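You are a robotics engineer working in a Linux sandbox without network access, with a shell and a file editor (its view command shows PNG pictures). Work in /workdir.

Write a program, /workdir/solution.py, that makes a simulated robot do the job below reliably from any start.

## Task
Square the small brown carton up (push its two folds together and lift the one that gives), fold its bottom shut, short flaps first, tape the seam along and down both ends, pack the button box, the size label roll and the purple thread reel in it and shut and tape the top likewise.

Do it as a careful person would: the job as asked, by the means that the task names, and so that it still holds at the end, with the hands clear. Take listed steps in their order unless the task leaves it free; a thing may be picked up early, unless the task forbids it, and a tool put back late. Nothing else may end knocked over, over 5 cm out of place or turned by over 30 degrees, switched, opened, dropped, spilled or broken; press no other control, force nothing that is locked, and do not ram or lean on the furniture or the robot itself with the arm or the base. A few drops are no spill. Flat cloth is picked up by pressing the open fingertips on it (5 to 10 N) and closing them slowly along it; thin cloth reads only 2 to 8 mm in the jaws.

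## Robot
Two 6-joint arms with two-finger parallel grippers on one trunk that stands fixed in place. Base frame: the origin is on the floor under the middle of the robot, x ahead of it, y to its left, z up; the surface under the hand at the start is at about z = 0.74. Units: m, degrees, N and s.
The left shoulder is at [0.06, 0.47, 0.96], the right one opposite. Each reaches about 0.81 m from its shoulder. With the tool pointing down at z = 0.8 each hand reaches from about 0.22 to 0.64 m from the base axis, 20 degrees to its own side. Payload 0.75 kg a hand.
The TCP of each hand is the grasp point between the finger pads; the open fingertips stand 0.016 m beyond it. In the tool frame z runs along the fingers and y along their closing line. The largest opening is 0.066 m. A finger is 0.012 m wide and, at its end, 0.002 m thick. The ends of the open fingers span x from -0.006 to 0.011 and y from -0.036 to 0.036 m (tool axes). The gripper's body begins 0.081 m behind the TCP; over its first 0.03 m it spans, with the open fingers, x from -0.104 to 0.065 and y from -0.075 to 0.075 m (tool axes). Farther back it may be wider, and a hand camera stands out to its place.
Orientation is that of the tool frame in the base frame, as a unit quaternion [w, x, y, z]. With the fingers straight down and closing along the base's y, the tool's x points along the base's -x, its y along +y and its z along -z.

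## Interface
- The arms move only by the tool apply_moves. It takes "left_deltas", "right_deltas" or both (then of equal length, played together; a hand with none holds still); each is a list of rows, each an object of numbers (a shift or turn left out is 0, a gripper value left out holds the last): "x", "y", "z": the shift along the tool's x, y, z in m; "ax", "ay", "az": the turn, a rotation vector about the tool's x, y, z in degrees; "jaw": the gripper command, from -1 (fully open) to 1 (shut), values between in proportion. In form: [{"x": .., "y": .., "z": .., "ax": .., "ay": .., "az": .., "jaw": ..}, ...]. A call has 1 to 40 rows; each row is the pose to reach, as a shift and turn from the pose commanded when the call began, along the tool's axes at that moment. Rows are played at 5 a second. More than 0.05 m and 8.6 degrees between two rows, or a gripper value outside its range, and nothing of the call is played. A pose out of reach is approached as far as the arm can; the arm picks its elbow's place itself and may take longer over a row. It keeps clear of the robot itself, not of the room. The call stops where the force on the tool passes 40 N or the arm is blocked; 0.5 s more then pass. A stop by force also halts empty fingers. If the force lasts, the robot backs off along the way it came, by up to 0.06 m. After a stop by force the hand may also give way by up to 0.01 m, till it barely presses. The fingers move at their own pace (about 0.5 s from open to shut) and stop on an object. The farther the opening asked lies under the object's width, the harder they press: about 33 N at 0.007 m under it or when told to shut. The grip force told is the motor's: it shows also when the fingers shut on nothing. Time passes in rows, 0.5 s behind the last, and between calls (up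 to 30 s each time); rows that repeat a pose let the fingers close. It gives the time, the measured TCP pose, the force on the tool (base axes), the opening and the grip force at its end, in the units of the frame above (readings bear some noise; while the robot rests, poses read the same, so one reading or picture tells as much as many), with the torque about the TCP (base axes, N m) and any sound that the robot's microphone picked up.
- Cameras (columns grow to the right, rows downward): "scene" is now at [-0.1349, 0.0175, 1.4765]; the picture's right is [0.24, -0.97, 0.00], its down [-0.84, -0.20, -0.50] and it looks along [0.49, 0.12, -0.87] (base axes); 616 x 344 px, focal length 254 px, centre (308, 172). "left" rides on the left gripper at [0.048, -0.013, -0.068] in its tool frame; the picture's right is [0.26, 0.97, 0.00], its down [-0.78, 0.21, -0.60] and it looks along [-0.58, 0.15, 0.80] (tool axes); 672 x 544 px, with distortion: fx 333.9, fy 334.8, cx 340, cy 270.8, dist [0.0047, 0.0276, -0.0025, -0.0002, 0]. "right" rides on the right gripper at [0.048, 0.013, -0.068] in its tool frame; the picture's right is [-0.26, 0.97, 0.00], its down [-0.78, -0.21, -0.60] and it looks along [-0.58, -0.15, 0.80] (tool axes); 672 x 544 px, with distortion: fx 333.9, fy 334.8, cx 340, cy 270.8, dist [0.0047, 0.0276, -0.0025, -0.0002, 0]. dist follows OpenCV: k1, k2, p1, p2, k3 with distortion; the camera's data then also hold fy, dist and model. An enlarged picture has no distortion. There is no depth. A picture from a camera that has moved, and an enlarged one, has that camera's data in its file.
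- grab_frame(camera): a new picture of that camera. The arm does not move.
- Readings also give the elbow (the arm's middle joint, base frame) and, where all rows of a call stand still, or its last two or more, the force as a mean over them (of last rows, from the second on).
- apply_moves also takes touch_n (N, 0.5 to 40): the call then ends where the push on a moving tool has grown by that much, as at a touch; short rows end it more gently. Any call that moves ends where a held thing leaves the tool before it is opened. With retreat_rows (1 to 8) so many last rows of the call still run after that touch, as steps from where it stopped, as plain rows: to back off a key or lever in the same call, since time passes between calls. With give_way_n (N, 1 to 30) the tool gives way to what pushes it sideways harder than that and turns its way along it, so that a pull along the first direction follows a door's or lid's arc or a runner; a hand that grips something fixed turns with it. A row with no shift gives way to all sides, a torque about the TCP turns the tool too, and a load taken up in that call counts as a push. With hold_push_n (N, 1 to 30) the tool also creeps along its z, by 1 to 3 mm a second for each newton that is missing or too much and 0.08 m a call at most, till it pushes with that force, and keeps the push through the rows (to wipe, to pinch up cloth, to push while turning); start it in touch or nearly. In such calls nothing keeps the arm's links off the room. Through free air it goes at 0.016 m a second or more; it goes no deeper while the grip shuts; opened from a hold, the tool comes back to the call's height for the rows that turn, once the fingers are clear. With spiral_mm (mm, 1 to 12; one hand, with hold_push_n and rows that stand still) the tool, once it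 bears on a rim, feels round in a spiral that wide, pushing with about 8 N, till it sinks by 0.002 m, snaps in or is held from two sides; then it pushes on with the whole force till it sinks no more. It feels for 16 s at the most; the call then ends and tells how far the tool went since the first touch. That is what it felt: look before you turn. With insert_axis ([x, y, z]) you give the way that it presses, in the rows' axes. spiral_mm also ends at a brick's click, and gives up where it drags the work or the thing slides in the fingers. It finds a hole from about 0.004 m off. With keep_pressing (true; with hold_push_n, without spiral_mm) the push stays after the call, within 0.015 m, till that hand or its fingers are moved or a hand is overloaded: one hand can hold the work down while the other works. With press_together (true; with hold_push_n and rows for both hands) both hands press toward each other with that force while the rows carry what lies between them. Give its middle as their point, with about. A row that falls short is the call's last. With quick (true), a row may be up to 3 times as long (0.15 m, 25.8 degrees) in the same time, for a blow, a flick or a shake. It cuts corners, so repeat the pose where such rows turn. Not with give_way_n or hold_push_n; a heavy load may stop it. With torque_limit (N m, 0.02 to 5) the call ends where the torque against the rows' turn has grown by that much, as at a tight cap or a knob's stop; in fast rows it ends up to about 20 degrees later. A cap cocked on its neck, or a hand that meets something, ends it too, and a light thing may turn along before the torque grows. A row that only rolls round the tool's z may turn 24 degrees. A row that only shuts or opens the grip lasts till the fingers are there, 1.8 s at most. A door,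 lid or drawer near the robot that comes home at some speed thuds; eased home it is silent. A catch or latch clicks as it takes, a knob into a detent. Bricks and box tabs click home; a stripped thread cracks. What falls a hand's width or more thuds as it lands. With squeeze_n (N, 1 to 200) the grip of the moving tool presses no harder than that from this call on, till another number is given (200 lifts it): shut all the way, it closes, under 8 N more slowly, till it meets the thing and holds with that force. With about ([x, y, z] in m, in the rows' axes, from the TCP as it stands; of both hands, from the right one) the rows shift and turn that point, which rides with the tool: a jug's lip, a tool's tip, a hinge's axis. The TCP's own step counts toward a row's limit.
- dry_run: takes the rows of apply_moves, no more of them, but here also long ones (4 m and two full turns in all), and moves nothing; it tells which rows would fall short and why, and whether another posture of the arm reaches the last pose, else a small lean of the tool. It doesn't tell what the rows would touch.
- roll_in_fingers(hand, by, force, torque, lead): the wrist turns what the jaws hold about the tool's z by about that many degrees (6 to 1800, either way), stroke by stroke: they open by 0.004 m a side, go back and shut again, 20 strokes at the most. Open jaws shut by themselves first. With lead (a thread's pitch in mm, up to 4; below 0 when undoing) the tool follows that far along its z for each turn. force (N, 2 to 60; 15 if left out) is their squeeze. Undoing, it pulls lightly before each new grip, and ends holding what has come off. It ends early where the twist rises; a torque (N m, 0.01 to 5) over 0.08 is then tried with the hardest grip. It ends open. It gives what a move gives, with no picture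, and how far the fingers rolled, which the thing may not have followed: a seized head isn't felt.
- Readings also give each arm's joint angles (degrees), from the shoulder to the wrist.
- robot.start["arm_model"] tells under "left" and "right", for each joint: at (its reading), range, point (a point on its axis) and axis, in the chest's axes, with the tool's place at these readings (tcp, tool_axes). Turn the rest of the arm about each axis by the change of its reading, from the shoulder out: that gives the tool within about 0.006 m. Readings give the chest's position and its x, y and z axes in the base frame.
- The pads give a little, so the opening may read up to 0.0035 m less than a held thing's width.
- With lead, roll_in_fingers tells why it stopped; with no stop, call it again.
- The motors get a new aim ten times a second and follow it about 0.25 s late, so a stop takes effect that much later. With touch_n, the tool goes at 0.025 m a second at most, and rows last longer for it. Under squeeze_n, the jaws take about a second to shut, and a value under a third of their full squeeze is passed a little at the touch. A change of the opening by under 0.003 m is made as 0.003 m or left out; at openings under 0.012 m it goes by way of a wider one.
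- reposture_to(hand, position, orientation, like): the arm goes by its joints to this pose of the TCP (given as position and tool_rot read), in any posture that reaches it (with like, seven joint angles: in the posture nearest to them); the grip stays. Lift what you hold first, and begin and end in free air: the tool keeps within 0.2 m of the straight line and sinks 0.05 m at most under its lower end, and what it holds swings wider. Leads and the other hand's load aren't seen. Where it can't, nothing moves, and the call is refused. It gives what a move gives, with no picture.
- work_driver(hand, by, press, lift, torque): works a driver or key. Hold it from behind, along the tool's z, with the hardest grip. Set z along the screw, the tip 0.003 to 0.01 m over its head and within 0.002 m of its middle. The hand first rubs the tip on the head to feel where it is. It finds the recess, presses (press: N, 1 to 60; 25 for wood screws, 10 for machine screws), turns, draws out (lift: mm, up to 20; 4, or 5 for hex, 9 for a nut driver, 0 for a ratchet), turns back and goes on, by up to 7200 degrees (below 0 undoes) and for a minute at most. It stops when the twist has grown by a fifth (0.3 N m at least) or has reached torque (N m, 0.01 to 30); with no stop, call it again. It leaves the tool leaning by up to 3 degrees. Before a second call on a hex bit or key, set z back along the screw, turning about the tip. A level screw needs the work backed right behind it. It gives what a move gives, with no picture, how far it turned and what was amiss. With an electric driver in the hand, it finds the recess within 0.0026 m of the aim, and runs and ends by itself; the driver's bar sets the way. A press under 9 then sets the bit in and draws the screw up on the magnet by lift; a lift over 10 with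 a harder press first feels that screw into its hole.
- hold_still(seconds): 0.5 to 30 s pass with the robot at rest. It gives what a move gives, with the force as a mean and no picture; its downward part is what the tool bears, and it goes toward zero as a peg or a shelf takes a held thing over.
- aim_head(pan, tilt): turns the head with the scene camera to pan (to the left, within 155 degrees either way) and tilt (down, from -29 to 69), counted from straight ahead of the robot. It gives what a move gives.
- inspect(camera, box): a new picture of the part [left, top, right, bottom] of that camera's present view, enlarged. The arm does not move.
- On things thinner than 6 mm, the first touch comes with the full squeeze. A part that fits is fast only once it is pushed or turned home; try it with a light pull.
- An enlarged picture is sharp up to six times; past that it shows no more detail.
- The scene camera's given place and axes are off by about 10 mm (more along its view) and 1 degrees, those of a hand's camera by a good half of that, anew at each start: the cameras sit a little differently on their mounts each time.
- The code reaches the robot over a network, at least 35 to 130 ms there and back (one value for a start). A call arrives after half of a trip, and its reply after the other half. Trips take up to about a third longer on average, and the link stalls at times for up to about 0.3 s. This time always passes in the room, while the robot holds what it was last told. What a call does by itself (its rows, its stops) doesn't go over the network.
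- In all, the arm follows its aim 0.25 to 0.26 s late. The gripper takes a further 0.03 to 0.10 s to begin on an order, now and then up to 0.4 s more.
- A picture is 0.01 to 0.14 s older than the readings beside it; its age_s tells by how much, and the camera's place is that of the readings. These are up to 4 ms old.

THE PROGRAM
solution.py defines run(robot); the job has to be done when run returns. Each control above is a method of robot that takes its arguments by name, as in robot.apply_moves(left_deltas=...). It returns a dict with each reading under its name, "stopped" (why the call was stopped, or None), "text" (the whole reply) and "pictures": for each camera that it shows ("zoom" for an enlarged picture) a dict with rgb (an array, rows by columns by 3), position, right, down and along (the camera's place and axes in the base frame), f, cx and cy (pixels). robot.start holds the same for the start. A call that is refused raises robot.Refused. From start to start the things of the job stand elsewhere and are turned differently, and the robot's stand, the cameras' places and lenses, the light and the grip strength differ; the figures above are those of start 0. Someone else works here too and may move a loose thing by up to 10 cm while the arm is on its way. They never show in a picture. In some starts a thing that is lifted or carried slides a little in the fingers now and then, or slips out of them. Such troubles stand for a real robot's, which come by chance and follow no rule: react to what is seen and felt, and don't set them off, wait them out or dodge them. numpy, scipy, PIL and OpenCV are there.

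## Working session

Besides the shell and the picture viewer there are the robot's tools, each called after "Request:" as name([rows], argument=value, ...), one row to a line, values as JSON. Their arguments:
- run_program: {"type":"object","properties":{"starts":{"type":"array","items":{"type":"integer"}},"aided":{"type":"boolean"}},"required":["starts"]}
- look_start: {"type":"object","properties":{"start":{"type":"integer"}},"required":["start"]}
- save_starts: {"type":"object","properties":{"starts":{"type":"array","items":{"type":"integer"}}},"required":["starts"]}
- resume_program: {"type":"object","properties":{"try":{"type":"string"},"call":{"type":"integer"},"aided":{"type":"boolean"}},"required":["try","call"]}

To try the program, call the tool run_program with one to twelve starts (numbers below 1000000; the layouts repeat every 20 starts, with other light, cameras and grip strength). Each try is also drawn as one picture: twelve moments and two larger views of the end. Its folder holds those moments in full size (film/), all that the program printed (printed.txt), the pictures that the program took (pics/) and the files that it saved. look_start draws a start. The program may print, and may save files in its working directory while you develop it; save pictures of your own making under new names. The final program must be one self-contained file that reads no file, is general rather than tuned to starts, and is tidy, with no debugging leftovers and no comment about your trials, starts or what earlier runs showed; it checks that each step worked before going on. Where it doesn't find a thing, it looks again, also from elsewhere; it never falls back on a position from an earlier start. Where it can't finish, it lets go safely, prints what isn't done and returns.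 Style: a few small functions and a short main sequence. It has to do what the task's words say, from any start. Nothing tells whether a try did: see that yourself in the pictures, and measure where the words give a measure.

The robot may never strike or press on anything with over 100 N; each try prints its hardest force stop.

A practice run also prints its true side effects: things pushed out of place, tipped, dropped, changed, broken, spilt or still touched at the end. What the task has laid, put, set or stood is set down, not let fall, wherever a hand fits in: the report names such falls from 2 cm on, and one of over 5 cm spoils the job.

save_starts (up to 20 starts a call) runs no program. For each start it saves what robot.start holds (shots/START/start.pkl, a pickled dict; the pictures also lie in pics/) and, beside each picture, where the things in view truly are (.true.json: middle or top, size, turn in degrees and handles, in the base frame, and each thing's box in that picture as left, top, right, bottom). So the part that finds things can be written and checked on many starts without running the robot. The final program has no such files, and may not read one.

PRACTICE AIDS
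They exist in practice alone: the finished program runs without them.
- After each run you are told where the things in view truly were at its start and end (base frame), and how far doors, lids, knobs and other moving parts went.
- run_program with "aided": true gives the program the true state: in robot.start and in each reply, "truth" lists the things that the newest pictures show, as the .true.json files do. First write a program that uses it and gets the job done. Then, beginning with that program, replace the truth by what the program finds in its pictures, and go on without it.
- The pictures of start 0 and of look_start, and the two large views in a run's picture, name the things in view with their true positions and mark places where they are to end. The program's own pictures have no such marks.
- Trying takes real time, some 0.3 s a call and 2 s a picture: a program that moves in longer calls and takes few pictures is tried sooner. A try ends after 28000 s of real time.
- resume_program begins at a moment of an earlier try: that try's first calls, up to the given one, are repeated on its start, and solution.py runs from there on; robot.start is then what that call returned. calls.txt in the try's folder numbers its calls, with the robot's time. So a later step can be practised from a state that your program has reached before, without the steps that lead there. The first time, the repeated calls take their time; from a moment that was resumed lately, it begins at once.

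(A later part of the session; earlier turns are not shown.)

```bash
cd /workdir && cat src/e_shut.py && cat dev/x4.py && cat dev/x2.py && cat dev/zdbg.py
```

```text
# ---------------------------------------------------------------- folding

def bending_path(hinge, inward, upright, lean, fold):
    """The hand first leans over with the pinched flap, then opens and presses it on with the outer fingertip."""
    axis = np.cross(Z, inward)
    # fold, lean, jaw and how far below the flap the hand aims
    keys = [(0, 0, 0, 0.002), (lean, lean, 0, 0.01), (lean + 4, lean, 0.008, 0.01), (lean + 17, lean - 6, 0.04, 0.009), (fold, 0, 0.04, 0.005)]
    stages = np.vstack([np.linspace(a, b, count + 1)[1:] for a, b, count in zip(keys, keys[1:], (11, 1, 4, 10))])
    return [(hinge + rot(axis, a) @ (0.043 * Z - 0.0015 * inward) - load * Z + rot(axis, b) @ inward * jaw / 2, rot(axis, b) @ upright, jaw)
            for a, b, jaw, load in stages]


def bend_flap(rig, hinge, inward, lean, fold):
    arm = rig.right
    upright = max((frame(-Z, k * inward) for k in (1, -1)), key=lambda R: arm.margin(bending_path(hinge, inward, R, 25, fold)))
    path = max((bending_path(hinge, inward, upright, lean - less, fold) for less in (0, 3, 6, 9)), key=lambda way: min(0, arm.margin(way)))
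    rig.travel({arm: (hinge + 0.1 * Z, upright, 0.045)})
    arm.move(hinge + 0.043 * Z, step=0.012)
    rig.settle(arm)
    arm.grip(SHUT, slowly=True)
    arm.follow(path, step=0.01, turn=6)


def fold_short_flap(rig, side):
    """Bends a short flap in and creases it against its wall, so that it stays down."""
    arm, box = rig.right, replace(see_box(rig), angle=90)
    hinge, inward = box.wall(side, 0)
    hinge = hinge + 0.015 * box.axes[1]
    bend_flap(rig, hinge, inward, 58, 115)
    arm.shift(0.06 * Z, step=0.008)
    astride = hinge + 0.012 * inward
    arm.move(astride + 0.045 * Z, jaw=OPEN)
    rig.settle(arm)
    arm.move(astride - 0.034 * Z, step=0.008)
    rig.settle(arm)
    arm.grip(0.03, slowly=True)
    rig.wait(30)
    arm.grip(0.05, slowly=True)
    arm.shift(0.07 * Z, step=0.004)
    rig.carton = box.with_flap('short_flaps', side, 90)
    rig.park(arm, clear=box.rim + FLAP + 0.03)


def fold_short_flaps(rig):
    for side in (-1, 1):
        fold_short_flap(rig, side)


def fold_long_flap(rig, arm):
    """Lays the shut fingers' underside on the edge of the long flap on the arm's side and leads that edge down."""
    box, load = see_box(rig, free_flaps=True), 0.028 if arm is rig.left else 0.015
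    (hinge, inward), first = box.wall(0, arm.side), box.long_flaps[arm is rig.left]

    def pose(fold, below):
        R = aim(box.yaw + 33 - 90 * arm.side, np.interp(fold, [35, 85], [10, 45]))
        return hinge + FLAP * (cos(fold) * Z + sin(fold) * inward) - R @ [0.0105, 0, -0.017] - below * Z, R, SHUT

    rig.travel({arm: pose(first, -0.04 - FLAP * (1 - cos(first)))})
    arm.move(*pose(first, -0.01), step=0.01)
    rig.settle(arm)
    arm.follow([pose(first + 2, 0.004), pose(first + 8, 0.6 * load)], step=0.004)
    snap()
    arm.follow([pose(fold, load) for fold in np.linspace(first + 16, 50, 6)], step=0.004)
    snap()
    arm.follow([pose(fold, load) for fold in np.linspace(55, 90, 6)], step=0.004)
    snap()
    rig.wait(20)
    arm.follow([pose(80, 0), pose(55, -0.01), pose(55, -0.05)], step=0.006)
    rig.carton = box.with_flap('long_flaps', arm.side, 55)
    rig.park(arm, clear=0)


def fold_long_flaps(rig):
    for arm in (rig.right, rig.left):
        fold_long_flap(rig, arm)
    if min(see_box(rig, free_flaps=True).long_flaps) < 38:
        raise Failed('the long flaps did not stay folded')


# ---------------------------------------------------------------- taping

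# the gun lies on its side: x from the handle toward the roller, z along the roller
GUN_GRIP = np.array([0.0583, 0, 0.0107]), frame(sin(40) * X - cos(40) * Z, -Y)
ROLLER = np.array([0.2345, -0.031, 0.029])
GUN_TAPE = [np.vstack([cylinder(0.0125, (0.005, 0.053), *ROLLER[:2]), cuboid((0.1717,), (0.053,), (0.005, 0.053))]),
            cylinder(0.0505, (0.005, 0.053), 0.128, 0.028)]
GUN_HULL = np.vstack([*GUN_TAPE, cuboid((-0.06,), (-0.011, 0.011), (0.011, 0.047))])


def in_hand(points, grip):
    """Points of the gun in the tool's frame."""
    return (points - grip[0]) @ grip[1]


def gun_pose(box, grip, along, above_rim, pitch, across=0.0):
    """The hand's pose that puts the gun's roller at a place on the seam's line, with the gun pitched down."""
    u, v = box.axes
    nose = cos(pitch) * u - sin(pitch) * Z
    R = np.column_stack([nose, np.cross(-v, nose), -v]) @ grip[1]
    return box.point(along, across, above_rim) - R @ in_hand(ROLLER, grip), R


def gun_aloft(rig):
    """The pose by way of which the gun is carried to the carton and back."""
    return gun_pose(Box(np.array([0.45, rig.gun.middle[1], TABLE]), SEAM_YAW), GUN_GRIP, 0, 0.05, 65)


def take_gun(rig):
    arm = rig.right
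    locate(rig, rig.gun)
    p, R = rig.gun.point(*GUN_GRIP[0]), rot(Z, rig.gun.yaw) @ GUN_GRIP[1]
    rig.travel({arm: (p + 0.08 * Z, R, OPEN)})
    arm.move(p, step=0.012)
    rig.settle(arm)
    arm.grip(SHUT, slowly=True)
    arm.hull = np.vstack([HAND_HULL, in_hand(GUN_HULL, GUN_GRIP)])
    arm.move(p + 0.08 * Z, step=0.012)
    if not 0.016 < arm.reading('width') < 0.028:
        raise Failed('the tape gun was not picked up')
    rig.travel({arm: gun_aloft(rig)})


def see_grip(rig, box):
    """How the gun has come to sit in the hand, seen against the bare table beside the carton."""
    def grip(k):
        return GUN_GRIP[0] + k[0] * X, rot(Y, k[1]) @ GUN_GRIP[1]

    def solids(k):
        return [p + in_hand(points, grip(k)) @ R.T for points in GUN_TAPE]

    arm = rig.right
    arm.move(*gun_pose(box, GUN_GRIP, 0.12, 0.87 - box.rim, 85, across=-0.17))
    view, (p, R) = rig.look(arm.where(in_hand(ROLLER, GUN_GRIP)) + 0.03 * Z, 0.25), arm.measured()
    votes = view.votes(view.card | view.masks['red'])
    fits = [climb(lambda k: view.support(solids(k), votes), [0, turn], [0.004, 1.5]) for turn in (-3, -12, 6)]
    best = max(fits, key=lambda k: view.support(solids(k), votes))
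    log('    grip', best, view.share(solids(best)[:1], view.card))
    rig.grip = grip(best)


def put_gun_back(rig):
    arm = rig.right
    p, R = rig.gun.point(*rig.grip[0]), rot(Z, rig.gun.yaw) @ rig.grip[1]
    arm.move(*gun_aloft(rig))
    rig.travel({arm: (p + 0.08 * Z, R)})
    arm.move(p + 0.03 * Z, step=0.015)
    rig.settle(arm)
    arm.move(p, step=0.004)
    arm.grip(OPEN, slowly=True)
    arm.hull = HAND_HULL
    arm.shift(0.08 * Z, step=0.015)
    rig.park(arm, clear=0)


def hold_down(rig, box, along, across, R, jaw):
    """Brings the left fingertips in from the side and presses them on the carton's top."""
    rig.travel({rig.left: (box.point(along, 0.11, 0.07), R, jaw)})
    rig.left.move(box.point(along, across, 0.07))
    rig.settle(rig.left, within=0.003)
    rig.left.move(box.point(along, across, -0.022), step=0.004)


def let_up(rig, box):
    rig.left.shift(0.075 * Z, step=0.005)
    rig.left.shift(0.09 * box.axes[1] - 0.05 * box.axes[0])


def tape_seam(rig):
    arm, box = rig.right, see_box(rig, free_flaps=True)

    def roll(*places, step=0.004):
        arm.follow([gun_pose(box, rig.grip, *place) for place in places], step=step, turn=2.5)
        snap()

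    see_grip(rig, box)
    hold_down(rig, box, -0.05, 0, aim(box.yaw - 47, 38), OPEN)
    box = rig.carton = replace(box, long_flaps=(90, 90))
    roll((0.135, 0.05, 85, -0.15), (0.135, 0.05, 85), (0.128, -0.048, 85), step=0.02)
    rig.settle(arm, point=in_hand(ROLLER, rig.grip))
    roll((0.09, -0.048, 85))
    roll((0.09, -0.008, 88))
    roll((0.098, 0.014, 90), (0.08, 0.014, 90), (0.06, 0.005, 92))
    roll((-0.01, 0.005, 100))
    let_up(rig, box)
    roll((-0.005, 0.005, 45))
    hold_down(rig, box, 0.045, 0.01, aim(box.yaw - 65, 26), SHUT)
    roll((-0.102, 0.005, 42))
    roll((-0.108, -0.003, 42), (-0.104, -0.014, 42), (-0.09, -0.02, 42), step=0.003)
    roll((-0.087, -0.033, 42), (-0.087, -0.053, 42))
    roll((-0.112, -0.053, 42), (-0.115, -0.07, 48), (-0.115, -0.07, 58), (-0.118, -0.07, 70))
    let_up(rig, box)
    rig.park(rig.left, clear=0)
    roll((-0.14, -0.06, 70), (-0.14, 0.06, 65), step=0.012)


# ---------------------------------------------------------------- turning over

def turn_over(rig):
    """Takes the carton between the open jaws of both hands, by two opposite corners, and rolls it over."""
    box, arms = see_box(rig), (rig.left, rig.right)
    u, v = box.axes
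    axis, half_diagonal = unit(u - v), (box.corner(1, -1) - box.corner(-1, 1)) / 2
    turn = -86 - yaw_of(axis)

    def poses(middle, gap, turned=0.0, roll=0.0):
        M, pitch = rot(Z, turned) @ rot(axis, roll), 37 * cos(roll)
        return {arm: (middle + arm.side * M @ ((0.033 - 0.006 * abs(sin(pitch))) * axis - half_diagonal - gap * unit(half_diagonal)),
                      M @ aim(yaw_of(arm.side * axis), pitch) @ rot(Z, 180), OPEN) for arm in arms}

    def go(stages, **options):
        return rig.move({arm: [poses(*stage)[arm] for stage in stages] for arm in arms}, **options)

    start, aloft = at_height(box.middle, WALL_MIDDLE - 0.018), np.array([0.42, -0.12, 0.95])
    end = at_height(box.middle, RIM_ON_BOTTOM - HEIGHT / 2 + 0.018)
    rig.travel(poses(start + 0.14 * Z, 0.04))
    go([(start, 0.04)], step=0.015)
    rig.settle(*arms)
    go([(start, -0.014)], step=0.004)
    go([(start + 0.09 * Z, -0.014), (aloft, -0.014, turn)], step=0.01)
    go([(aloft, -0.014, turn, roll) for roll in np.linspace(0, 180, 38)])
    go([(end + 0.09 * Z, -0.014, turn, 180), (end - 0.004 * Z, -0.014, turn, 180)], step=0.006)
    go([(end, 0.045, turn, 180)], step=0.005)
    rig.carton = Box(box.middle, box.yaw + turn - 90, 180 - box.angle, RIM_ON_BOTTOM)
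    rig.park(*arms)
def gun_line(tag, rig):
    g = _T['red tape gun']; a = rig.right; p, R = a.measured(); Gm = R @ GUN_GRIP[1].T
    h = np.array(g['handles'][0]); e = unit(np.array(g['centre']) - h); w = unit(Gm[:, 2] - e * (e @ Gm[:, 2])); A = cos(10.9) * e - sin(10.9) * np.cross(w, e)
    P = h + 0.048 * A - (p + R @ in_hand(np.array([0.048, 0, 0.029]), GUN_GRIP))
    log(tag, 't%.0f' % rig.last['clock'], 'turn %.1f' % np.degrees(np.arcsin(-A @ Gm[:, 2])), 'shift', mm(P @ Gm), 'force', a.reading('gripper_force'), 'w', a.reading('width'), 'Fz', a.reading('ft_force')[2], 'T', a.reading('ft_torque'))
def margin_test(rig):
    arm = rig.right
    for squeeze in (200, 26, 20, 15, 200, 200):
        locate(rig, rig.gun)
        p, R = rig.gun.point(*GUN_GRIP[0]), rot(Z, rig.gun.yaw) @ GUN_GRIP[1]
        rig.travel({arm: (p + 0.08 * Z, R, OPEN)}); arm.move(p, step=0.012); rig.settle(arm)
        arm.move(jaw=SHUT, squeeze_n=squeeze); rig.wait(1); gun_line('sq%d grip' % squeeze, rig)
        arm.move(p + 0.045 * Z, step=0.012); gun_line('   lifted', rig)
        for k in range(2):
            rig.wait(8); arm.shift(0.002 * Z); gun_line('   held', rig)
        if squeeze == 200: rig.call('grab_frame', camera='right')
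        arm.move(p, step=0.004); arm.grip(OPEN, slowly=True); arm.shift(0.08 * Z, step=0.015); rig.park(arm, clear=0)
TEST = [None] * 9 + [margin_test]
def run(robot): run_steps(robot, TEST)
TEST = [survey, calibrate, find_everything, open_and_stand, square_up, set_in_place, fold_short_flaps, set_in_place, fold_long_flaps, take_gun, tape_seam, put_gun_back]
def run(robot): run_steps(robot, TEST)

# ================= debug layer
import builtins, pickle, base64, zlib, os, traceback, time
np.set_printoptions(suppress=True, linewidth=200, precision=3)
_log = open('log.txt', 'w'); _rd = open('reads.pkl', 'wb'); _T = {}; G = [None]
def log(*a): builtins.print(*a, file=_log, flush=True)
def mm(v): return '(' + ' '.join('%d' % round(1000 * x) for x in v) + ')'
_call = Rig.call
def _logged(self, name, **kw):
    try: r = _call(self, name, **kw)
    except self.robot.Refused as e:
        log('  REFUSED', name, str(e)[:200]); raise
    self.n = getattr(self, 'n', 0) + 1
    new = {t['name'].replace('small brown carton', 'c').strip(): t for t in (r.get('truth') or [])}; _T.update(new)
    pickle.dump((self.n, {k: v for k, v in r.items() if k not in ('pictures', 'arm_model')}, dict(_T), name, self.camera_error, self.colour_gain, self.left.offsets.copy(), self.right.offsets.copy()), _rd); _rd.flush()
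    if r.get('heard'): log('  #%d heard' % self.n, r['heard'])
    if r.get('stopped') and 'touch_n' not in kw: log('  #%d STOP' % self.n, str(r['stopped'])[:120])
    if 'out of reach' in r.get('text', ''): log('  #%d SHORT' % self.n, [l for l in r['text'].split('\n') if 'out of reach' in l][0][:200])
    return r
Rig.call = _logged
def show(tag, *arms):
    rig = G[0]; s = '#%d %s' % (rig.n, tag)
    for a in arms:
        s += ' |%s %s e%s F%s w%.1f' % (a.name[0].upper(), mm(a.where()), mm(a.where() - a.p), mm(np.array(a.reading('ft_force')) / 1000), 1000 * a.reading('width'))
    log(s)
def tr():
    c = _T.get('c')
    if not c: return
    s = 'true %s yaw %s tilt %s z %s;' % (mm(c['centre']), c['yaw'], c['tilt'], c['foot_top_z'])
    s += ' '.join('%s=%s' % (''.join(w[0] if w not in ('back', 'bottom') else w[:2] for w in k.split()[1:]), v['now']) for k, v in sorted(_T.items()) if 'now' in v and k.startswith('c ') and abs(v['now']) > 0.5)
    log('    ', s)
def true_box():
    c = np.array(_T['c']['centre']); b = np.array(_T['c back wall']['centre'])
    return (c + b) / 2, _T['c']['yaw'], _T['c left wall']['now']
def snap(point=None, half=0.28):
    rig = G[0]; c = rig.carton
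    rig.look(point if point is not None else (c.point(0.16, 0, 0.04) if isinstance(c, Flat) else c.point(0)), half); tr()
def checkpoint(rig, k):
    d = {key: v for key, v in vars(rig).items() if key not in ('robot', 'last', 'left', 'right')}
    d['scene'] = dict(rig.scene, rgb=np.zeros((344, 616, 3), np.uint8))
    def plain(v):
        if isinstance(v, list): return [plain(x) for x in v]
        return ('@', type(v).__name__, {a: plain(b) for a, b in vars(v).items()}) if hasattr(v, '__dataclass_fields__') else v
    arms = [{key: v for key, v in vars(a).items() if key != 'rig'} for a in (rig.left, rig.right)]
    blob = base64.b64encode(zlib.compress(pickle.dumps(({key: plain(v) for key, v in d.items()}, arms, dict(_T))))).decode()
    with open('ck.txt', 'a') as f: f.write('%s %d %s\n' % (k, rig.n, blob))
def begin(robot):
    robot.start.setdefault('pictures', {}).setdefault('scene', None)
    rig = G[0] = Rig(robot); rig.n = 0
    if 'RESUME' not in globals(): return rig, 0
    d, arms, T = pickle.loads(zlib.decompress(base64.b64decode(RESUME[1]))); _T.update(T)
    def rich(v):
        if isinstance(v, list): return [rich(x) for x in v]
        if isinstance(v, tuple) and len(v) == 3 and isinstance(v[0], str) and v[0] == '@':
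            o = object.__new__(globals()[v[1]]); vars(o).update({a: rich(b) for a, b in v[2].items()}); return o
        return v
    vars(rig).update({k: rich(v) for k, v in d.items()})
    for a, s in zip((rig.left, rig.right), arms): vars(a).update(s)
    return rig, RESUME[0]
def run_steps(robot, steps):
    rig, first = begin(robot)
    try:
        for k, step in enumerate(steps):
            if k < first: continue
            checkpoint(rig, k); log('== %d %s #%d t=%.0f' % (k, step.__name__, rig.n, rig.last['clock']))
            step(rig); tr()
        checkpoint(rig, len(steps)); log('== end #%d t=%.0f' % (rig.n, rig.last['clock']))
    except Exception:
        log(traceback.format_exc()[-900:]); tr()
    rig.wait(0.5)
def watch(name, after):
    f = globals()[name]
    def g(*a, **k):
        r = f(*a, **k); after(r, *a, **k); return r
    g.__name__ = name; globals()[name] = g
def _flat(r, *a, **k):
    if 'c' in _T: log('    flat', mm(r.point(0.095)[:2]), 'yaw %.1f' % r.yaw, 'err', mm((r.point(0.095) - _T['c']['centre'])[:2]), '%.1f' % (r.yaw - _T['c']['yaw']))
watch('see_flat', _flat)
watch('fit_calibration', lambda r, rig, *a: log('    cal', r.count(rig.left), r.count(rig.right), mm(rig.camera_error[:3]), np.degrees(rig.camera_error[3:]).round(1), 'L', rig.left.offsets.round(1), 'R', rig.right.offsets.round(1)) if a[1] < 0.02 else 0)
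_N = {'the thread reel': 'purple thread reel', 'the label roll': 'size label roll', 'the button box': 'button box', 'the tape gun': 'red tape gun'}
def _thing(r, rig, th):
    t = _T.get(_N[th.name])
    log('    %s %s %.0f' % (th.name, mm(th.middle[:2]), th.yaw), 'err ' + mm((th.middle - (t['handles'][0] if 'handles' in t else t['centre']))[:2]) if t else '')
watch('locate', _thing)
import sys
_tf = open('trace.txt', 'w')
def truth_line():
    c = _T.get('c')
    if not c: return ''
    s = '%s y%.0f t%.0f z%s ' % (mm(c['centre']), c['yaw'], c['tilt'], mm(c['foot_top_z']))
    return s + ' '.join('%s=%.0f' % (''.join(w[0] if w not in ('back', 'bottom') else w[:2] for w in k.split()[1:]), v['now']) for k, v in sorted(_T.items()) if 'now' in v and k.startswith('c ') and abs(v['now']) > 2 and 'back wall' not in k and 'right wall' not in k)
_call2 = Rig.call
def _traced(self, name, **kw):
    r = _call2(self, name, **kw)
    f = sys._getframe(1); names = []
    while f and f.f_code.co_name != 'run_steps':
        if f.f_code.co_name not in ('g', '<lambda>', '<genexpr>', '<listcomp>', 'move', 'follow', 'shift'): names.append('%s%d' % (f.f_code.co_name[:9], f.f_lineno) if len(names) else f.f_code.co_name[:9] + str(f.f_lineno))
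        f = f.f_back
    s = '#%d t%.0f %s' % (self.n, self.last['clock'], '<'.join(names[:2]))
    for a in (self.left, self.right):
        if a.name + '_deltas' in kw: s += ' |%s %s e%s F%s w%.0f' % (a.name[0].upper(), mm(a.where()), mm(a.where() - a.p), mm(np.array(a.reading('ft_force')) / 1000), 1000 * a.reading('width'))
    g = [t for t in (r.get('truth') or []) if t['name'] == 'red tape gun']
    if g and len(self.right.hull) > 30 and 'right_deltas' in kw and 'c back wall' in _T and g[0]['centre'][2] > 0.85:
        g = g[0]; m, yaw, _ = true_box(); m[2] = _T['c']['foot_top_z'][1]; grip = getattr(self, 'grip', GUN_GRIP)
        if isinstance(self.carton, Box): m[2] = self.carton.rim
        loc = lambda P: mm((P - m) @ rot(Z, wrap(yaw + 33, 180) - 33)); Gm = self.right.measured()[1] @ grip[1].T
        h = np.array(g['handles'][0]); e = unit(np.array(g['centre']) - h); w = unit(Gm[:, 2] - e * (e @ Gm[:, 2])); A = cos(10.9) * e - sin(10.9) * np.cross(w, e)
        s += ' ROLLER est%s true%s' % (loc(self.right.where(in_hand(ROLLER, grip))), loc(h + 0.2345 * A - 0.031 * np.cross(w, A)))
    t = truth_line()
    if t != getattr(_traced, 'old', ''): s += ' || ' + t; _traced.old = t
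    if r.get('heard'): s += ' HEARD ' + str(r['heard'])
    if r.get('stopped'): s += ' STOP ' + ('touch' if 'touch_n' in kw else str(r['stopped'])[:90])
    builtins.print(s, file=_tf, flush=True)
    return r
Rig.call = _traced
def _box(r, *a, **k):
    if 'c back wall' in _T:
        c, yaw, ang = true_box()
        log('    box #%d' % G[0].n, mm(r.middle[:2]), 'yaw %.1f angle %.1f flaps %s' % (r.yaw, r.angle, np.round(r.long_flaps)), 'err', mm((r.middle - c)[:2]), '%.1f' % wrap(r.yaw - yaw, 180), 'true angle', ang)
watch('see_box', _box)
watch('see_lifted', lambda r, *a: (log('    opened %.0f tilt %.0f' % (r.opening, r.tilt), truth_line()), _flat(r)))
```

```bash
cd /workdir && cat src/b_see.py
```

```text
# ---------------------------------------------------------------- seeing

CARD_COLOUR = np.array([180.0, 143.0, 98.0])


class View:
    """A picture with its camera put right and its colours balanced on the carton's brown."""

    def __init__(self, picture, camera_error, colour_gain):
        self.picture = picture
        self.f, self.middle = picture['f'], np.array([picture['cx'], picture['cy']]) - 0.5
        self.place(camera_error)
        self.rgb = cv2.GaussianBlur(np.asarray(picture['rgb'], np.float32), (0, 0), 1.0) * np.float32(colour_gain)
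        self.hue, self.sat, self.val = cv2.split(cv2.cvtColor(self.rgb / 255, cv2.COLOR_RGB2HSV))
        self.tape = self.colour(15, 36, 0.62) & (self.val > 0.25)
        self.card = self.colour(18, 42, 0.33) & (self.val > 0.12)
        self.white = (self.sat < 0.3) & (self.val > 0.5) & (self.rgb[..., 0] > 0.95 * self.rgb[..., 2])
        amber = self.colour(34, 62, 0.4) & (self.val > 0.4)
        self.masks = {'tape': self.tape, 'white': self.white, 'amber': amber, 'red': self.colour(-20, 13, 0.5),
                      'pale': self.white | self.colour(34, 70, 0.2), 'blue': self.colour(200, 240, 0.4),
                      'purple': self.colour(255, 325, 0.3)}
        self.robot = ~self.card & (self.sat < 0.45) & ((self.val < 0.28) | (self.val < 0.42) & (self.sat < 0.12))

    def place(self, camera_error):
        self.origin = np.array(self.picture['position']) + camera_error[:3]
        self.axes = Rotation.from_rotvec(camera_error[3:]).apply([self.picture[k] for k in ('right', 'down', 'along')])

    def colour(self, low_hue, high_hue, least_saturation):
        return ((self.hue - low_hue) % 360 < high_hue - low_hue) & (self.sat > least_saturation)

    def project(self, points):
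        local = (points - self.origin) @ self.axes.T
        return self.middle + self.f * local[..., :2] / local[..., 2:]

    def ground(self, pixels, z):
        """The points at a height that these pixels show."""
        rays = (np.asarray(pixels) - self.middle) / self.f @ self.axes[:2] + self.axes[2]
        return self.origin + rays * (z - self.origin[2]) / rays[..., 2:]

    def outline(self, solids):
        """The mask of the pixels that some convex solids, given by their corners, cover."""
        mask = np.zeros(self.val.shape, np.uint8)
        for corners in solids:
            cv2.fillConvexPoly(mask, cv2.convexHull((16 * self.project(corners)).astype(np.int32)), 1, cv2.LINE_8, 4)
        return mask

    def votes(self, mask):
        """1 for a pixel of the mask, 0 where the robot may hide it, else -1."""
        return np.where(mask, 1, np.where(self.robot, 0, -1)).astype(np.float32)

    def support(self, solids, votes):
        mask = self.outline(solids)
        return cv2.mean(votes, mask)[0] * cv2.countNonZero(mask)

    def share(self, solids, mask):
        """The part of the solids' outline that the mask fills, of all that the robot does not hide."""
        shown = (self.outline(solids) > 0) & (mask | ~self.robot)
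        return float((mask & shown).sum() / max(1, shown.sum()))

    def blobs(self, mask, least_area, z):
        """The patches of a mask that are no smaller than an area in m2, as points at a height, the largest first."""
        count, labels, stats, _ = cv2.connectedComponentsWithStats(cv2.medianBlur(mask.astype(np.uint8), 3))
        areas = stats[:, cv2.CC_STAT_AREA] * ((self.origin[2] - z) / self.axes[2, 2] / self.f) ** 2
        return [self.ground(np.argwhere(labels == k)[:, ::-1], z) for k in np.argsort(-areas) if k and areas[k] > least_area]


def climb(score, start, steps, rounds=5):
    """The parameters of the nearest peak of a score, by a pattern search with shrinking steps."""
    x, steps = np.array(start, float), np.array(steps, float)
    best = score(x)
    for _ in range(rounds):
        for _ in range(25):
            before = x
            for change in (*np.diag(steps), *np.diag(-steps), None):
                trial = 2 * x - before if change is None else x + change
                value = score(trial)
                if value > best:
                    x, best = trial, value
            if x is before:
                break
        steps /= 2
    return x


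def slide(score, start, steps):
    """Like climb, for a score whose peak is a slanting ridge."""
    x = np.zeros(len(start))
    for size in (1, 0.5, -0.3):
        simplex = x + size * np.vstack([0 * x, np.eye(len(x))])
        x = minimize(lambda k: -score(start + k * steps), x, method='Nelder-Mead',
                     options={'initial_simplex': simplex, 'xatol': 0.03, 'fatol': np.inf}).x
    return start + x * steps


def placed(solids, x, y, yaw=0.0):
    turn = rot(Z, yaw).T
    return [corners @ turn + [x, y, TABLE] for corners in solids]


def long_axis(points):
    """The yaw of the longer side of the least rectangle round some points."""
    _, (a, b), angle = cv2.minAreaRect(np.float32(points[:, :2] * 1000))
    return angle if a > b else angle + 90

# the carton, hinge to hinge
LENGTH, WIDTH, HEIGHT, FLAP, BOARD = 0.19, 0.129, 0.096, 0.066, 0.0035
EDGE = HEIGHT / 2 + FLAP
RIM_ON_FLAPS, RIM_ON_BOTTOM = TABLE + FLAP + HEIGHT, TABLE + BOARD + HEIGHT


def lying_carton(opening=2.0, tilt=0.0):
    """The carton's boards as it lies: x from its left fold, opened by an angle and tilted about that fold."""
    front, side = (size * np.array([cos(a), 0, sin(a)]) for size, a in ((LENGTH, tilt), (WIDTH, tilt + opening)))
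    solids = []
    for start, along, upper in ((0 * X, front, -1), (front, side, -1), (0 * X, side, 1), (side, front, 1)):
        axes = np.array([unit(along), Y, upper * np.cross(unit(along), Y)])
        reach = EDGE if along is front else EDGE - 0.004
        for inset, half in ((0, HEIGHT / 2), (0.003, reach)):
            solids.append(start + BOARD * Z + cuboid((inset, norm(along) - inset), (-half, half), (0, BOARD)) @ axes)
    return solids


@dataclass
class Flat:
    """The lying carton: the middle of its left fold, the yaw toward its right fold, and how far it is opened and tilted."""
    fold: np.ndarray
    yaw: float
    opening: float = 2.0
    tilt: float = 0.0

    @property
    def axes(self):
        return heading(self.yaw), heading(self.yaw + 90)

    def point(self, along, across=0.0, up=0.0):
        return self.fold + rot(Z, self.yaw) @ [along, across, up]

    def solids(self):
        return placed(lying_carton(self.opening, self.tilt), *self.fold[:2], self.yaw)


def fit_flat(view, guess, lifted=False):
    def model(k):
        return Flat(at_height(k, TABLE), *k[2:])

    votes = view.votes(view.card & ~view.tape)
    start, steps = [*guess.fold[:2], guess.yaw, guess.opening, guess.tilt], [0.008, 0.008, 2, 4, 2]
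    size = 5 if lifted else 3
    return model(climb(lambda k: view.support(model(k).solids(), votes), start[:size], steps[:size]))


def find_flat(view):
    """The flat carton in a picture, or None."""
    for points in view.blobs(view.card & ~view.tape, 0.02, TABLE + 0.008):
        yaw = wrap(long_axis(points) + 90, 180) - 90
        flat = fit_flat(view, Flat(points.mean(0) - (LENGTH + WIDTH) / 2 * heading(yaw), yaw))
        if view.share(flat.solids(), view.card) > 0.9:
            return flat
    return None


@dataclass
class Box:
    """The standing carton: its middle on the table, the yaw of its seam, the angle between its walls,
    the height of its rim, and how far its upper flaps are folded in (the right or near one first)."""
    middle: np.ndarray
    yaw: float
    angle: float = 90.0
    rim: float = RIM_ON_FLAPS
    long_flaps: tuple = (0.0, 0.0)
    short_flaps: tuple = (0.0, 0.0)

    @property
    def axes(self):
        return heading(self.yaw), heading(self.yaw + 90)

    def point(self, along, across=0.0, above_rim=0.0):
        return at_height(self.middle, self.rim) + rot(Z, self.yaw) @ [along, across, above_rim]

    def with_flap(self, kind, side, fold):
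        return replace(self, **{kind: tuple(fold if k == side else old for k, old in zip((-1, 1), getattr(self, kind)))})

    def corner(self, along, across):
        """The outer top corner on the side that two signs give."""
        return self.point(along * LENGTH / 2, across * BOARD) + across * WIDTH / 2 * heading(self.yaw + self.angle) \
            + along * BOARD / 2 * heading(self.yaw + self.angle - 90)

    def wall(self, along, across):
        """The middle of the flap hinge on the side that one sign gives, and the direction into the carton there."""
        if along:
            return self.point(along * LENGTH / 2, 0, -0.004), -along * heading(self.yaw + self.angle - 90)
        return self.point(0, across * BOARD / 2) + across * WIDTH / 2 * heading(self.yaw + self.angle), -across * self.axes[1]

    def solids(self):
        corners = [self.corner(*signs) for signs in product((-1, 1), repeat=2)]
        solids = [np.array(corners + [at_height(c, TABLE) for c in corners])]
        for side, long, short in zip((-1, 1), self.long_flaps, self.short_flaps):
            for ends, inward, fold, drop in (([self.corner(k, side) for k in (-1, 1)], self.yaw + 90, long, 0),
                                             ([self.corner(side, k) for k in (-1, 1)], self.yaw + self.angle - 90, short, 0.004)):
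                hinge = np.array(ends) + 0.004 * unit(ends[1] - ends[0]) * [[1], [-1]] - drop * Z
                solids.append(np.vstack([hinge, hinge + FLAP * (cos(fold) * Z - sin(fold) * side * heading(inward))]))
        return solids


def fit_box(view, guess, free_flaps=False):
    def model(k):
        flaps = {'long_flaps': tuple(k[4:])} if free_flaps else {}
        return replace(guess, middle=at_height(k, TABLE), yaw=k[2], angle=k[3], **flaps)

    votes = view.votes(view.card) - view.white
    start, steps = [*guess.middle[:2], guess.yaw, guess.angle, *guess.long_flaps], [0.012, 0.012, 5, 5, 10, 10]
    size = 6 if free_flaps else 4
    return model(slide(lambda k: view.support(model(k).solids(), votes), start[:size], steps[:size]))


FINGERS = np.vstack([cuboid((-0.004, 0.004), (-0.001, 0.001), (0,)), cuboid((-0.021, 0.021), (-0.014, 0.014), (-0.04,))])


def find_fingertip(view, p, R, within):
    """The pixel of the shut fingertips that are expected at a pose, or None."""
    scale = view.f / ((p - view.origin) @ view.axes[2])
    size, pad = int(0.022 * scale), int(within * scale)
    expected = view.project(p)
    x, y = np.round(expected).astype(int)
    if not (size <= x < view.val.shape[1] - size and size <= y < view.val.shape[0] - size):
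        return None
    wedge = view.outline([p + FINGERS @ R.T])[y - size:y + size + 1, x - size:x + size + 1] > 0
    disc = np.hypot(*np.mgrid[-size:size + 1, -size:size + 1]) <= size
    template = np.float32(disc * np.where(wedge, 1, -1) / disc.sum())
    dark = np.pad(np.float32(2 * np.clip((0.42 - view.val) / 0.16, 0, 1) * (view.sat < 0.45) - 1), pad)
    match = cv2.matchTemplate(dark[y - size:y + size + 2 * pad + 1, x - size:x + size + 2 * pad + 1], template, cv2.TM_CCORR)
    _, best, _, place = cv2.minMaxLoc(match)
    return expected + place - pad if best > 0.75 else None



@dataclass
class Thing:
    """A loose thing: its parts, each with its colour and the colour that it covers, and where it was last seen."""
    name: str
    height: float
    width: float
    parts: list
    middle: np.ndarray = None
    yaw: float = 0.0

    def point(self, along=0.0, across=0.0, up=0.0):
        return self.middle + rot(Z, self.yaw) @ [along, across, up]


def reel():
    return Thing('the thread reel', 0.058, 0.044, [(cylinder(0.0205, (0.004, 0.056)), 'purple', None),
                                                   (cylinder(0.022, (0.055, 0.058)), 'pale', 'purple')])


def label_roll():
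    return Thing('the label roll', 0.03, 0.05, [(cylinder(0.0115, (0.03,)), 'amber', 'white'),
                                                (cylinder(0.025, (0, 0.03)), 'white', None)])


def button_box():
    return Thing('the button box', 0.032, 0.048, [(cuboid((-0.0375, 0.0375), (-0.024, 0.024), (0, 0.032)), 'blue', None),
                                                  (cuboid((-0.031, 0.031), (-0.018, 0.018), (0.032,)), 'white', 'blue')])


def tape_gun():
    return Thing('the tape gun', 0.047, 0.022, [(cuboid((-0.06, 0.067), (-0.009, 0.009), (0.013, 0.045)), 'red', None),
                                                (cylinder(0.0505, (0.004, 0.054), 0.128, 0.0275), 'tape', None),
                                                (cylinder(0.036, (0.053,), 0.128, 0.0275), 'red', 'tape')])


def find_thing(view, thing):
    """Notes where a picture shows the thing best; tells whether it shows it at all."""
    def score(k):
        return sum(view.support(placed([solid], *k), vote) for (solid, _, _), vote in zip(thing.parts, votes))

    def agreement(k):
        masks = [view.outline(placed([solid], *k)) > 0 for solid, _, _ in thing.parts]
        covered = sum((mask for mask, part in zip(masks, thing.parts) if part[2]), 0 * masks[0]) > 0
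        shown = [mask if under else mask & ~covered for mask, (_, _, under) in zip(masks, thing.parts)]
        return min((mask & view.masks[part[1]]).sum() / max(1, mask.sum()) for mask, part in zip(shown, thing.parts))

    votes = [view.votes(view.masks[colour]) - (view.votes(view.masks[under]) if under else 0) for _, colour, under in thing.parts]
    first, colour, _ = thing.parts[0]
    fits = [climb(score, [*points.mean(0)[:2], wrap(long_axis(points), 180)], [0.005, 0.005, 4])
            for points in view.blobs(view.masks[colour], 1.2e-4, TABLE + first[:, 2].mean())[:12]]
    best = max(fits, key=agreement, default=None)
    if best is None or agreement(best) < 0.45:
        return False
    thing.middle, thing.yaw = at_height(best, TABLE), best[2]
    return True


def leaflet_front(view):
    """The x of the foot of the leaflet that stands behind the work."""
    for points in view.blobs(view.white, 0.01, TABLE)[:1]:
        bands = np.round(points[:, 1] / 0.02)
        return float(np.percentile([points[bands == k, 0].min() for k in np.unique(bands)], 25))
    return None
```

```bash
cd /workdir && cat src/c_cal.py src/d_square.py; cat build.sh lg.sh tr.sh trs.sh zs.sh
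```

```text
# ---------------------------------------------------------------- calibration

# fingertip position, yaw and pitch of the left hand, then of the right one
CALIBRATION_POSES = [((0.35, 0.08, 0.89), -90, 12, (0.33, -0.31, 0.89), 90, 12),
                     ((0.39, -0.03, 0.89), -90, 25, (0.37, -0.32, 0.88), 62, 25),
                     ((0.33, -0.05, 0.84), -90, 45, (0.43, -0.18, 0.84), 90, 40),
                     ((0.40, 0.00, 0.84), -120, 55, (0.30, -0.15, 0.83), 120, 55),
                     ((0.42, 0.07, 0.85), -120, 60, (0.39, -0.14, 0.83), 145, 55),
                     ((0.27, 0.07, 0.90), -120, 55, (0.37, -0.31, 0.90), 150, 70),
                     ((0.27, 0.06, 0.94), -150, 12, (0.26, -0.24, 0.97), 150, 55)]
CAMERA_SPREAD = [0.013, 0.01, 0.013, 0.018, 0.018, 0.018]
JOINT_SPREAD = [1.5, 0.8, 1.0, 4.0, 1.5]
PANS = (-15, -35, 10)


def survey(rig):
    """Parks the arms, balances the colours and finds the flat carton, turning the head if need be."""
    rig.park(rig.left, rig.right)
    for pan in PANS:
        view = rig.overview(pan)
        for points in view.blobs(view.colour(20, 44, 0.28) & (view.val > 0.3), 0.03, TABLE)[:3]:
            columns, rows = np.round(view.project(points)).astype(int).T
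            rig.colour_gain = CARD_COLOUR / np.median(view.rgb[rows, columns], axis=0)
            rig.carton = find_flat(View(view.picture, rig.camera_error, rig.colour_gain))
            if rig.carton:
                return
        rig.colour_gain = np.ones(3)
    raise Failed('the carton was not found')


def fold_pixels(view, flat):
    """The pixels of the flat carton's two folds; their true distance tells how far off the camera is."""
    solids, votes = lying_carton(), view.votes(view.card & ~view.tape)
    x, y, yaw, stretch, _ = climb(lambda k: view.support(placed([s * [k[3], k[4], 1] for s in solids], *k[:3]), votes),
                                  [*flat.fold[:2], flat.yaw, 1, 1], [0.004, 0.004, 1, 0.012, 0.012])
    return view.project(np.array([x, y, TABLE + 0.007]) + np.outer([0, stretch * (LENGTH + WIDTH)], heading(yaw)))


def fit_calibration(rig, shots, within, ruler):
    """Fits the camera's error and the joint offsets to the fingertips that lie near where they are expected."""
    def apply(k):
        rig.camera_error, rig.left.offsets[:5], rig.right.offsets[:5] = k[:6], k[6:11], k[11:]
        for view in [ruler[0]] + [shot[0] for shot in shots]:
            view.place(rig.camera_error)

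    def misses(k):
        apply(k * spread)
        tips = [(view.project(arm.forward(q + arm.error(q))[0]) - pixel) / view.f / 0.0015 for view, arm, q, pixel in seen]
        length = norm(np.diff(ruler[0].ground(ruler[1], TABLE + 0.007), axis=0))
        return np.concatenate([*tips, [(length - LENGTH - WIDTH) / 0.0015]])

    def softened(k):
        miss = misses(k)
        return np.concatenate([np.sign(miss) * np.sqrt(4 * np.log1p(miss ** 2 / 4)), k])

    spread = np.array(CAMERA_SPREAD + 2 * JOINT_SPREAD)
    seen = [(view, arm, q, find_fingertip(view, *arm.forward(q + arm.error(q)), within)) for view, arm, q in shots]
    seen = [shot for shot in seen if shot[3] is not None]
    rough = least_squares(lambda k: np.concatenate([misses(k) / 3, k]), np.zeros(16), loss='soft_l1').x
    miss = misses(least_squares(softened, rough).x)[:-1].reshape(-1, 2)
    return [arm for (_, arm, _, _), m in zip(seen, miss) if norm(m) < 3]


def calibrate(rig):
    """Shows the fingertips to the camera in several postures, so that hands and pictures agree."""
    view = rig.look(rig.carton.point(0.16), 0.28)
    ruler, shots = (view, fold_pixels(view, fit_flat(view, rig.carton))), []
    for nudge in (0 * Y, 0.03 * X - 0.04 * Y):
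        for poses in CALIBRATION_POSES:
            goals = {arm: (nudge + p, aim(yaw, pitch), SHUT) for arm, (p, yaw, pitch) in ((rig.left, poses[:3]), (rig.right, poses[3:]))}
            rig.travel(goals)
            view = rig.look((rig.left.p + rig.right.p) / 2, norm(rig.left.p - rig.right.p) / 2 + 0.12)
            shots += [(view, arm, arm.read_joints()) for arm in goals]
        rig.park(rig.left, rig.right, clear=0)
        fit_calibration(rig, shots, 0.06, ruler)
        agreed = fit_calibration(rig, shots, 0.012, ruler)
        if min(agreed.count(rig.left), agreed.count(rig.right)) >= 5:
            return
    raise Failed('the camera does not show the fingertips')



def locate(rig, thing):
    """Finds a thing where it was last seen, or else anywhere on the table, turning the head if need be."""
    if thing.middle is not None and find_thing(rig.look(thing.middle, 0.3), thing):
        return
    for pan in PANS:
        if find_thing(rig.overview(pan), thing):
            find_thing(rig.look(thing.middle, 0.3), thing)
            rig.turn_head(PANS[0])
            return
    raise Failed(f'{thing.name} was not found')


def see_flat(rig):
    """The flat carton as it lies now."""
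    flat = find_flat(rig.look(rig.carton.point(0.16), 0.3)) or find_flat(rig.overview(PANS[0]))
    if not flat:
        raise Failed('the carton was lost from sight')
    rig.carton = flat
    return flat


def see_lifted(rig, flat):
    """The lying carton, which may be opened or tilted."""
    view = rig.look(flat.point(0.16, 0, 0.05), 0.3)
    votes = view.votes(view.card & ~view.tape)
    fits = [fit_flat(view, replace(flat, opening=opening, tilt=tilt), lifted=True) for opening, tilt in ((48, 0), (22, 0), (2, 15))]
    return max(fits, key=lambda fit: view.support(fit.solids(), votes))


def see_box(rig, free_flaps=False):
    """The standing carton as it is now; it is sought farther round if it is not where it was."""
    for reach, half_width in ((0.03, 0.36), (0.12, 0.5)):
        old, view = rig.carton, rig.look(rig.carton.point(0, 0, -0.03), half_width)
        votes, shifts = view.votes(view.card) - view.white, np.arange(-reach, reach + 0.01, 0.03)

        def support(box):
            return view.support(box.solids(), votes)

        guesses = [max((replace(old, middle=old.middle + [x, y, 0], yaw=old.yaw + turn) for x, y in product(shifts, shifts)), key=support)
                   for turn in (0, -15, 15, -35, 35)]
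        box = max((fit_box(view, guess, free_flaps) for guess in guesses), key=support)
        if view.share(box.solids(), view.card) > 0.87:
            rig.carton = box
            return box
    raise Failed('the carton was lost from sight')


def find_everything(rig):
    view = rig.overview(PANS[0])
    rig.back = leaflet_front(view) or see_flat(rig).fold[0] + 0.15
    rig.gun, rig.goods = tape_gun(), [button_box(), reel(), label_roll()]
    for thing in [rig.gun] + rig.goods:
        find_thing(view, thing)
        locate(rig, thing)


# ---------------------------------------------------------------- squaring up

SEAM_YAW = -33
WALL_MIDDLE = RIM_ON_FLAPS - HEIGHT / 2


def pin(flat, height):
    """The left hand's pose just short of the ledge by which the lower board sticks out."""
    v = flat.axes[1]
    return flat.point(0.108, -EDGE - 0.008, height), rot(v, -28) @ frame(sin(27) * v - cos(27) * Z, v)


def flat_place(rig, flat):
    """The nearest place where the flat carton lies clear of the deck and the gun and in both hands' reach."""
    y = np.clip(flat.fold[1], max(-0.075, rig.gun.middle[1] + 0.473), 0.16)
    least_x = 0.41 - rig.left.deck_room(*pin(Flat(np.array([0.41, y, TABLE]), -90), 0.01))
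    return Flat(np.array([np.clip(flat.point(0.16)[0], least_x + 0.004, 0.48), y, TABLE]), -90)


def drag_into_reach(rig):
    """Drags the flat carton under pressed fingertips to where both hands can get at it."""
    for _ in range(5):
        flat = see_flat(rig)
        goal = flat_place(rig, flat)
        if norm(goal.fold - flat.fold) < 0.015 and abs(goal.yaw - flat.yaw) < 5 and rig.left.deck_room(*pin(flat, 0.01)) > 0:
            return
        ways = [(arm, [(f.point(along, 0, 0.025), aim(f.yaw + 90, 90)) for f in (flat, goal)])
                for along in (0.155, 0.2, 0.11) for arm in (rig.right, rig.left)]
        arm, ((start, R), (end, turned)) = max(ways, key=lambda way: min(8, way[0].margin(way[1])))
        rig.travel({arm: (start + 0.055 * Z, R, OPEN)})
        arm.move(start)
        rig.settle(arm)
        pressed = arm.feel() - 0.012
        arm.follow([(at_height(start, pressed),), (at_height(end, pressed), turned)], step=0.005, turn=1.5)
        arm.shift((end - arm.where()) * [1, 1, 0], step=0.003)
        arm.shift(0.04 * Z, step=0.005)
        rig.park(arm)
    raise Failed('the carton could not be brought into reach')


def lifter(flat, lower_tip, pitch, jaw=OPEN):
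    """The right hand with its lower fingertip at a point, set to lift the carton's right fold."""
    (u, v), slant = flat.axes, np.interp(flat.fold[1], [-0.02, 0.11], [30, 10])
    R = rot(v, -pitch) @ frame(sin(slant) * v - cos(slant) * u, Z)
    return lower_tip + jaw / 2 * R[:, 1], R, jaw


def lifter_arc(flat, angles):
    """The right hand's way round the crease between the two lower walls."""
    radii, pitches = np.interp(angles, [0, 60], [0.115, 0.106]), np.interp(angles, [15, 40], [38, 30])
    return [lifter(flat, flat.point(LENGTH + r * cos(a), -0.07, r * sin(a)), pitch) for a, r, pitch in zip(angles, radii, pitches)]


def lift_fold(rig, flat, pin_height):
    """The left hand pins the lower board by the ledge that sticks out; the right pushes its fold in and up."""
    left, right, (u, v) = rig.left, rig.right, flat.axes
    (ledge, R), beside = pin(flat, 0.02), lifter(flat, flat.point(LENGTH + WIDTH + 0.008, -0.07, 0.02), 38)
    ready = {left: (ledge, R, SHUT), right: beside}
    rig.travel({arm: (p + 0.1 * Z + 0.02 * v, R, jaw) for arm, (p, R, jaw) in ready.items()})
    rig.move({arm: [pose] for arm, pose in ready.items()}, step=0.02)
    rig.settle(left, right)
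    floor = replace(flat, fold=flat.fold + (right.feel() - beside[0][2] + 0.02) * Z)
    ledge = at_height(ledge, left.feel() + pin_height)
    left.move(ledge + 0.016 * Z - 0.003 * v, R, step=0.005)
    left.creep([ledge + ahead * v + up * Z for ahead, up in ((-0.002, 0.009), (0, 0.004), (0.003, 0.001), (0.006, 0), (0.01, 0), (0.014, -0.001))])
    left.follow([(left.p + 0.004 * v - 0.008 * Z,), (left.p + 0.008 * v - 0.024 * Z,)], step=0.002)
    right.follow(lifter_arc(floor, [0]), step=0.004)
    rig.move({right: lifter_arc(floor, np.linspace(2, 48, 24)), left: [(left.p + k * v,) for k in np.linspace(0, 0.012, 24)]})
    opened = see_lifted(rig, flat).opening > 35
    right.follow(lifter_arc(floor, np.linspace(48, 12 * opened, 14)))
    right.shift(0.05 * u + 0.015 * Z, step=0.01)
    left.follow([(left.p + 0.024 * Z - 0.016 * v,), (left.p + 0.04 * Z - 0.03 * v,), (left.p + 0.13 * Z - 0.03 * v,)], step=0.006)
    rig.park(left, right)
    return opened


def stand_up(rig, flat):
    """Pinches the right fold and stands the carton on its top flaps, its far end first so that it comes to stand level."""
    arm, (u, v) = rig.right, flat.axes
    diagonal = norm(LENGTH * X + WIDTH * heading(flat.opening))
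    stages = [(diagonal + 0.02, 4, OPEN)] + [(diagonal - 0.028, a, OPEN) for a in np.linspace(4, 26, 10)]
    stages += [(diagonal - 0.028, 26, jaw) for jaw in np.linspace(0.06, 0, 10)]
    path = [lifter(flat, flat.point(r * cos(a), 0, r * sin(a)), 41 - a / 2, jaw) for r, a, jaw in stages]
    rig.travel({arm: (path[0][0] + 0.08 * Z, *path[0][1:])})
    arm.move(path[0][0], step=0.015)
    rig.settle(arm, within=0.003)
    arm.follow(path, step=0.01)
    fold = np.array([min(0.45, rig.back - 0.145), min(flat.fold[1] - 0.02, max(rig.gun.middle[1] + 0.37, -0.04)), TABLE])
    if arm.reading('width') > 0.003:
        p, R, _ = lifter(flat, fold + 0.288 * u + 0.19 * Z, 0, SHUT)
        arm.move(p, R, step=0.015, turn=4)
        arm.move(R=rot(v, -5) @ rot(u, -90) @ R)
        arm.move(at_height(p, WALL_MIDDLE - 0.012), step=0.004)
    held = arm.reading('width') > 0.003
    arm.follow([(None, None, jaw) for jaw in np.arange(0.004, 0.036, 0.0032).repeat(2)] + [(None, None, OPEN)])
    arm.shift(0.06 * u + 0.01 * Z, step=0.01)
    rig.park(arm)
    if held:
        rig.carton = Box(fold + 0.157 * u, flat.yaw - 7, angle=13)
    return held


def open_and_stand(rig):
    for pin_height in (0.007, 0.0055, 0.009, 0.007, 0.0045):
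        drag_into_reach(rig)
        if lift_fold(rig, rig.carton, pin_height) and stand_up(rig, see_lifted(rig, rig.carton)):
            return
    raise Failed('the carton would not open')


def overbend(rig, box, angle):
    """Pushes the two folds together, with the flanks of the shut fingers, till the walls stand at an angle."""
    arms, folds = (rig.left, rig.right), [at_height(box.corner(k, k), WALL_MIDDLE) for k in (-1, 1)]
    line = unit(folds[1] - folds[0])
    flanks = {arm: np.array([0, -0.012 * arm.side, -0.025]) for arm in arms}

    def push(by, share=0.5, **options):
        rig.move({rig.left: [(rig.left.p + share * by * line,)], rig.right: [(rig.right.p - (1 - share) * by * line,)]}, **options)

    def excess():
        diagonal = norm(LENGTH * X + WIDTH * heading(angle)) + BOARD
        return norm(rig.left.where(flanks[rig.left]) - rig.right.where(flanks[rig.right])) - diagonal

    turns = {rig.left: aim(yaw_of(line) + 52, 25), rig.right: aim(yaw_of(line) + 138, 30)}
    rig.travel({arm: (fold - turns[arm] @ flanks[arm] - 0.025 * arm.side * line + 0.13 * Z, turns[arm], SHUT)
                for arm, fold in zip(arms, folds)})
    rig.move({arm: [(arm.p - 0.13 * Z,)] for arm in arms}, step=0.02)
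    rig.settle(*arms)
    push(0.05, step=0.004)
    push(excess(), share=0.15, step=0.004)
    for _ in range(3):
        push(np.clip(excess(), 0, 0.02), step=0.002)
    rig.wait(30)
    rig.carton = Box(at_height(sum(arm.where(flanks[arm]) for arm in arms) / 2, TABLE), yaw_of(line) - 37)
    push(-0.14, step=0.004)
    rig.park(*arms, clear=1.0)


def square_up(rig):
    angle = 128
    for _ in range(4):
        box = see_box(rig)
        if box.angle > 86:
            return
        overbend(rig, box, angle)
        angle += 3
    raise Failed('the carton would not stay square')


def carrying_paths(box, middle, turn):
    """The ways in which a hand that pinches one of the upright flaps can shift and turn the carton."""
    stages = [replace(box, middle=box.middle + k * (middle - box.middle), yaw=box.yaw + k * turn) for k in np.linspace(0, 1, 9)]
    upright = [(0, 1), (0, -1)] + [(1, 0), (-1, 0)] * (not any(box.short_flaps))
    for side, flip, lean in product(upright, (1, -1), (0, -25, 25)):
        walls = [stage.wall(*side) for stage in stages]
        yield [(hinge + 0.03 * Z, rot(inward, lean) @ frame(-Z, flip * inward)) for hinge, inward in walls]


def work_spot(rig):
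    """Where the carton is folded and taped: in the left hand's reach, off the leaflet, and beside the goods if may be."""
    x = np.clip(rig.back - 0.21, 0.375, 0.41)
    beside_goods = min([thing.middle[1] - 0.17 for thing in rig.goods], default=0)
    return np.array([x, np.clip(beside_goods, 0.7 * x - 0.418, -0.11), TABLE])


def set_in_place(rig):
    """Turns the carton, by an upright flap, so that its seam runs as the tape gun needs it."""
    arm, spot = rig.right, work_spot(rig)
    for _ in range(4):
        box = see_box(rig)
        turn = wrap(SEAM_YAW - box.yaw, 180)
        if norm(spot - box.middle) < 0.015 and abs(turn) < 5:
            rig.carton = replace(box, yaw=SEAM_YAW - turn)
            return
        turns = [turn] + [turn - 180 * np.sign(turn)] * int(abs(turn) > 70)
        turn, path = max(((t, path) for t in turns for path in carrying_paths(box, spot, t)),
                         key=lambda way: min(arm.margin(way[1]), 25) + 40 * -way[1][0][1][2, 2])
        (p, R), end = path[0], path[-1][0]
        rig.travel({arm: (p + 0.08 * Z, R, 0.05)})
        arm.move(p, step=0.012)
        rig.settle(arm)
        arm.grip(SHUT, slowly=True)
        arm.follow([(p + 0.005 * Z, R) for p, R in path] + [(end,)], step=0.015, turn=4)
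        arm.grip(0.045, slowly=True)
        arm.shift(0.07 * Z, step=0.015)
        rig.carton = replace(box, middle=spot, yaw=box.yaw + turn)
        rig.park(arm)
    raise Failed('the carton could not be turned')
#!/bin/bash
# ./build.sh dev/xN.py [run:step]  -> solution.py with the debug layer;  ./build.sh -> final
cd /workdir; cat src/*.py > solution.py
[ -z "$1" ] && exit
cat dev/zdbg.py $1 >> solution.py
if [ -n "$2" ]; then d=$(ls -d runs/${2%%:*}* | head -1); l=$(grep "^${2##*:} " $d/ck.txt | tail -1); set -- $l; echo "RESUME = ($1, '$3')" >> solution.py; echo "resume $(basename $d) call $2"; fi
#!/bin/bash
d=$(ls -d /workdir/runs/${1:-}* | tail -1); echo $d; uniq $d/log.txt | cut -c1-${2:-200}; tail -20 $d/printed.txt
#!/bin/bash
# trace of a run: first last [run] [width]
d=$(ls -d /workdir/runs/${3:-}* | tail -1); awk -v a=$1 -v b=$2 '{n=substr($1,2)+0} n>=a && n<=b' $d/trace.txt | cut -c1-${4:-220}
#!/bin/bash
# short trace: first last [run] [width]
/workdir/tr.sh $1 $2 "$3" 400 | grep -v "park\|look\|travel\|settle" | sed 's/<[a-z_]*[0-9]* / /; s/ t90 z(80[56] 902)//; s/ lbof=[0-9]* lw/ lw/; s/ rbof=[0-9]*//' | cut -c1-${4:-230}
#!/bin/bash
# montage of the zoom pictures of the last run: cols scale first last [pattern]
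d=$(ls -d /workdir/runs/* | tail -1); rm -f /tmp/m.png
python3 /workdir/mont.py $1 $2 $(ls $d/pics/*.png | grep -E "${5:-zoom}" | grep -v /000_ | sed -n "${3:-1},${4:-99}p")
```

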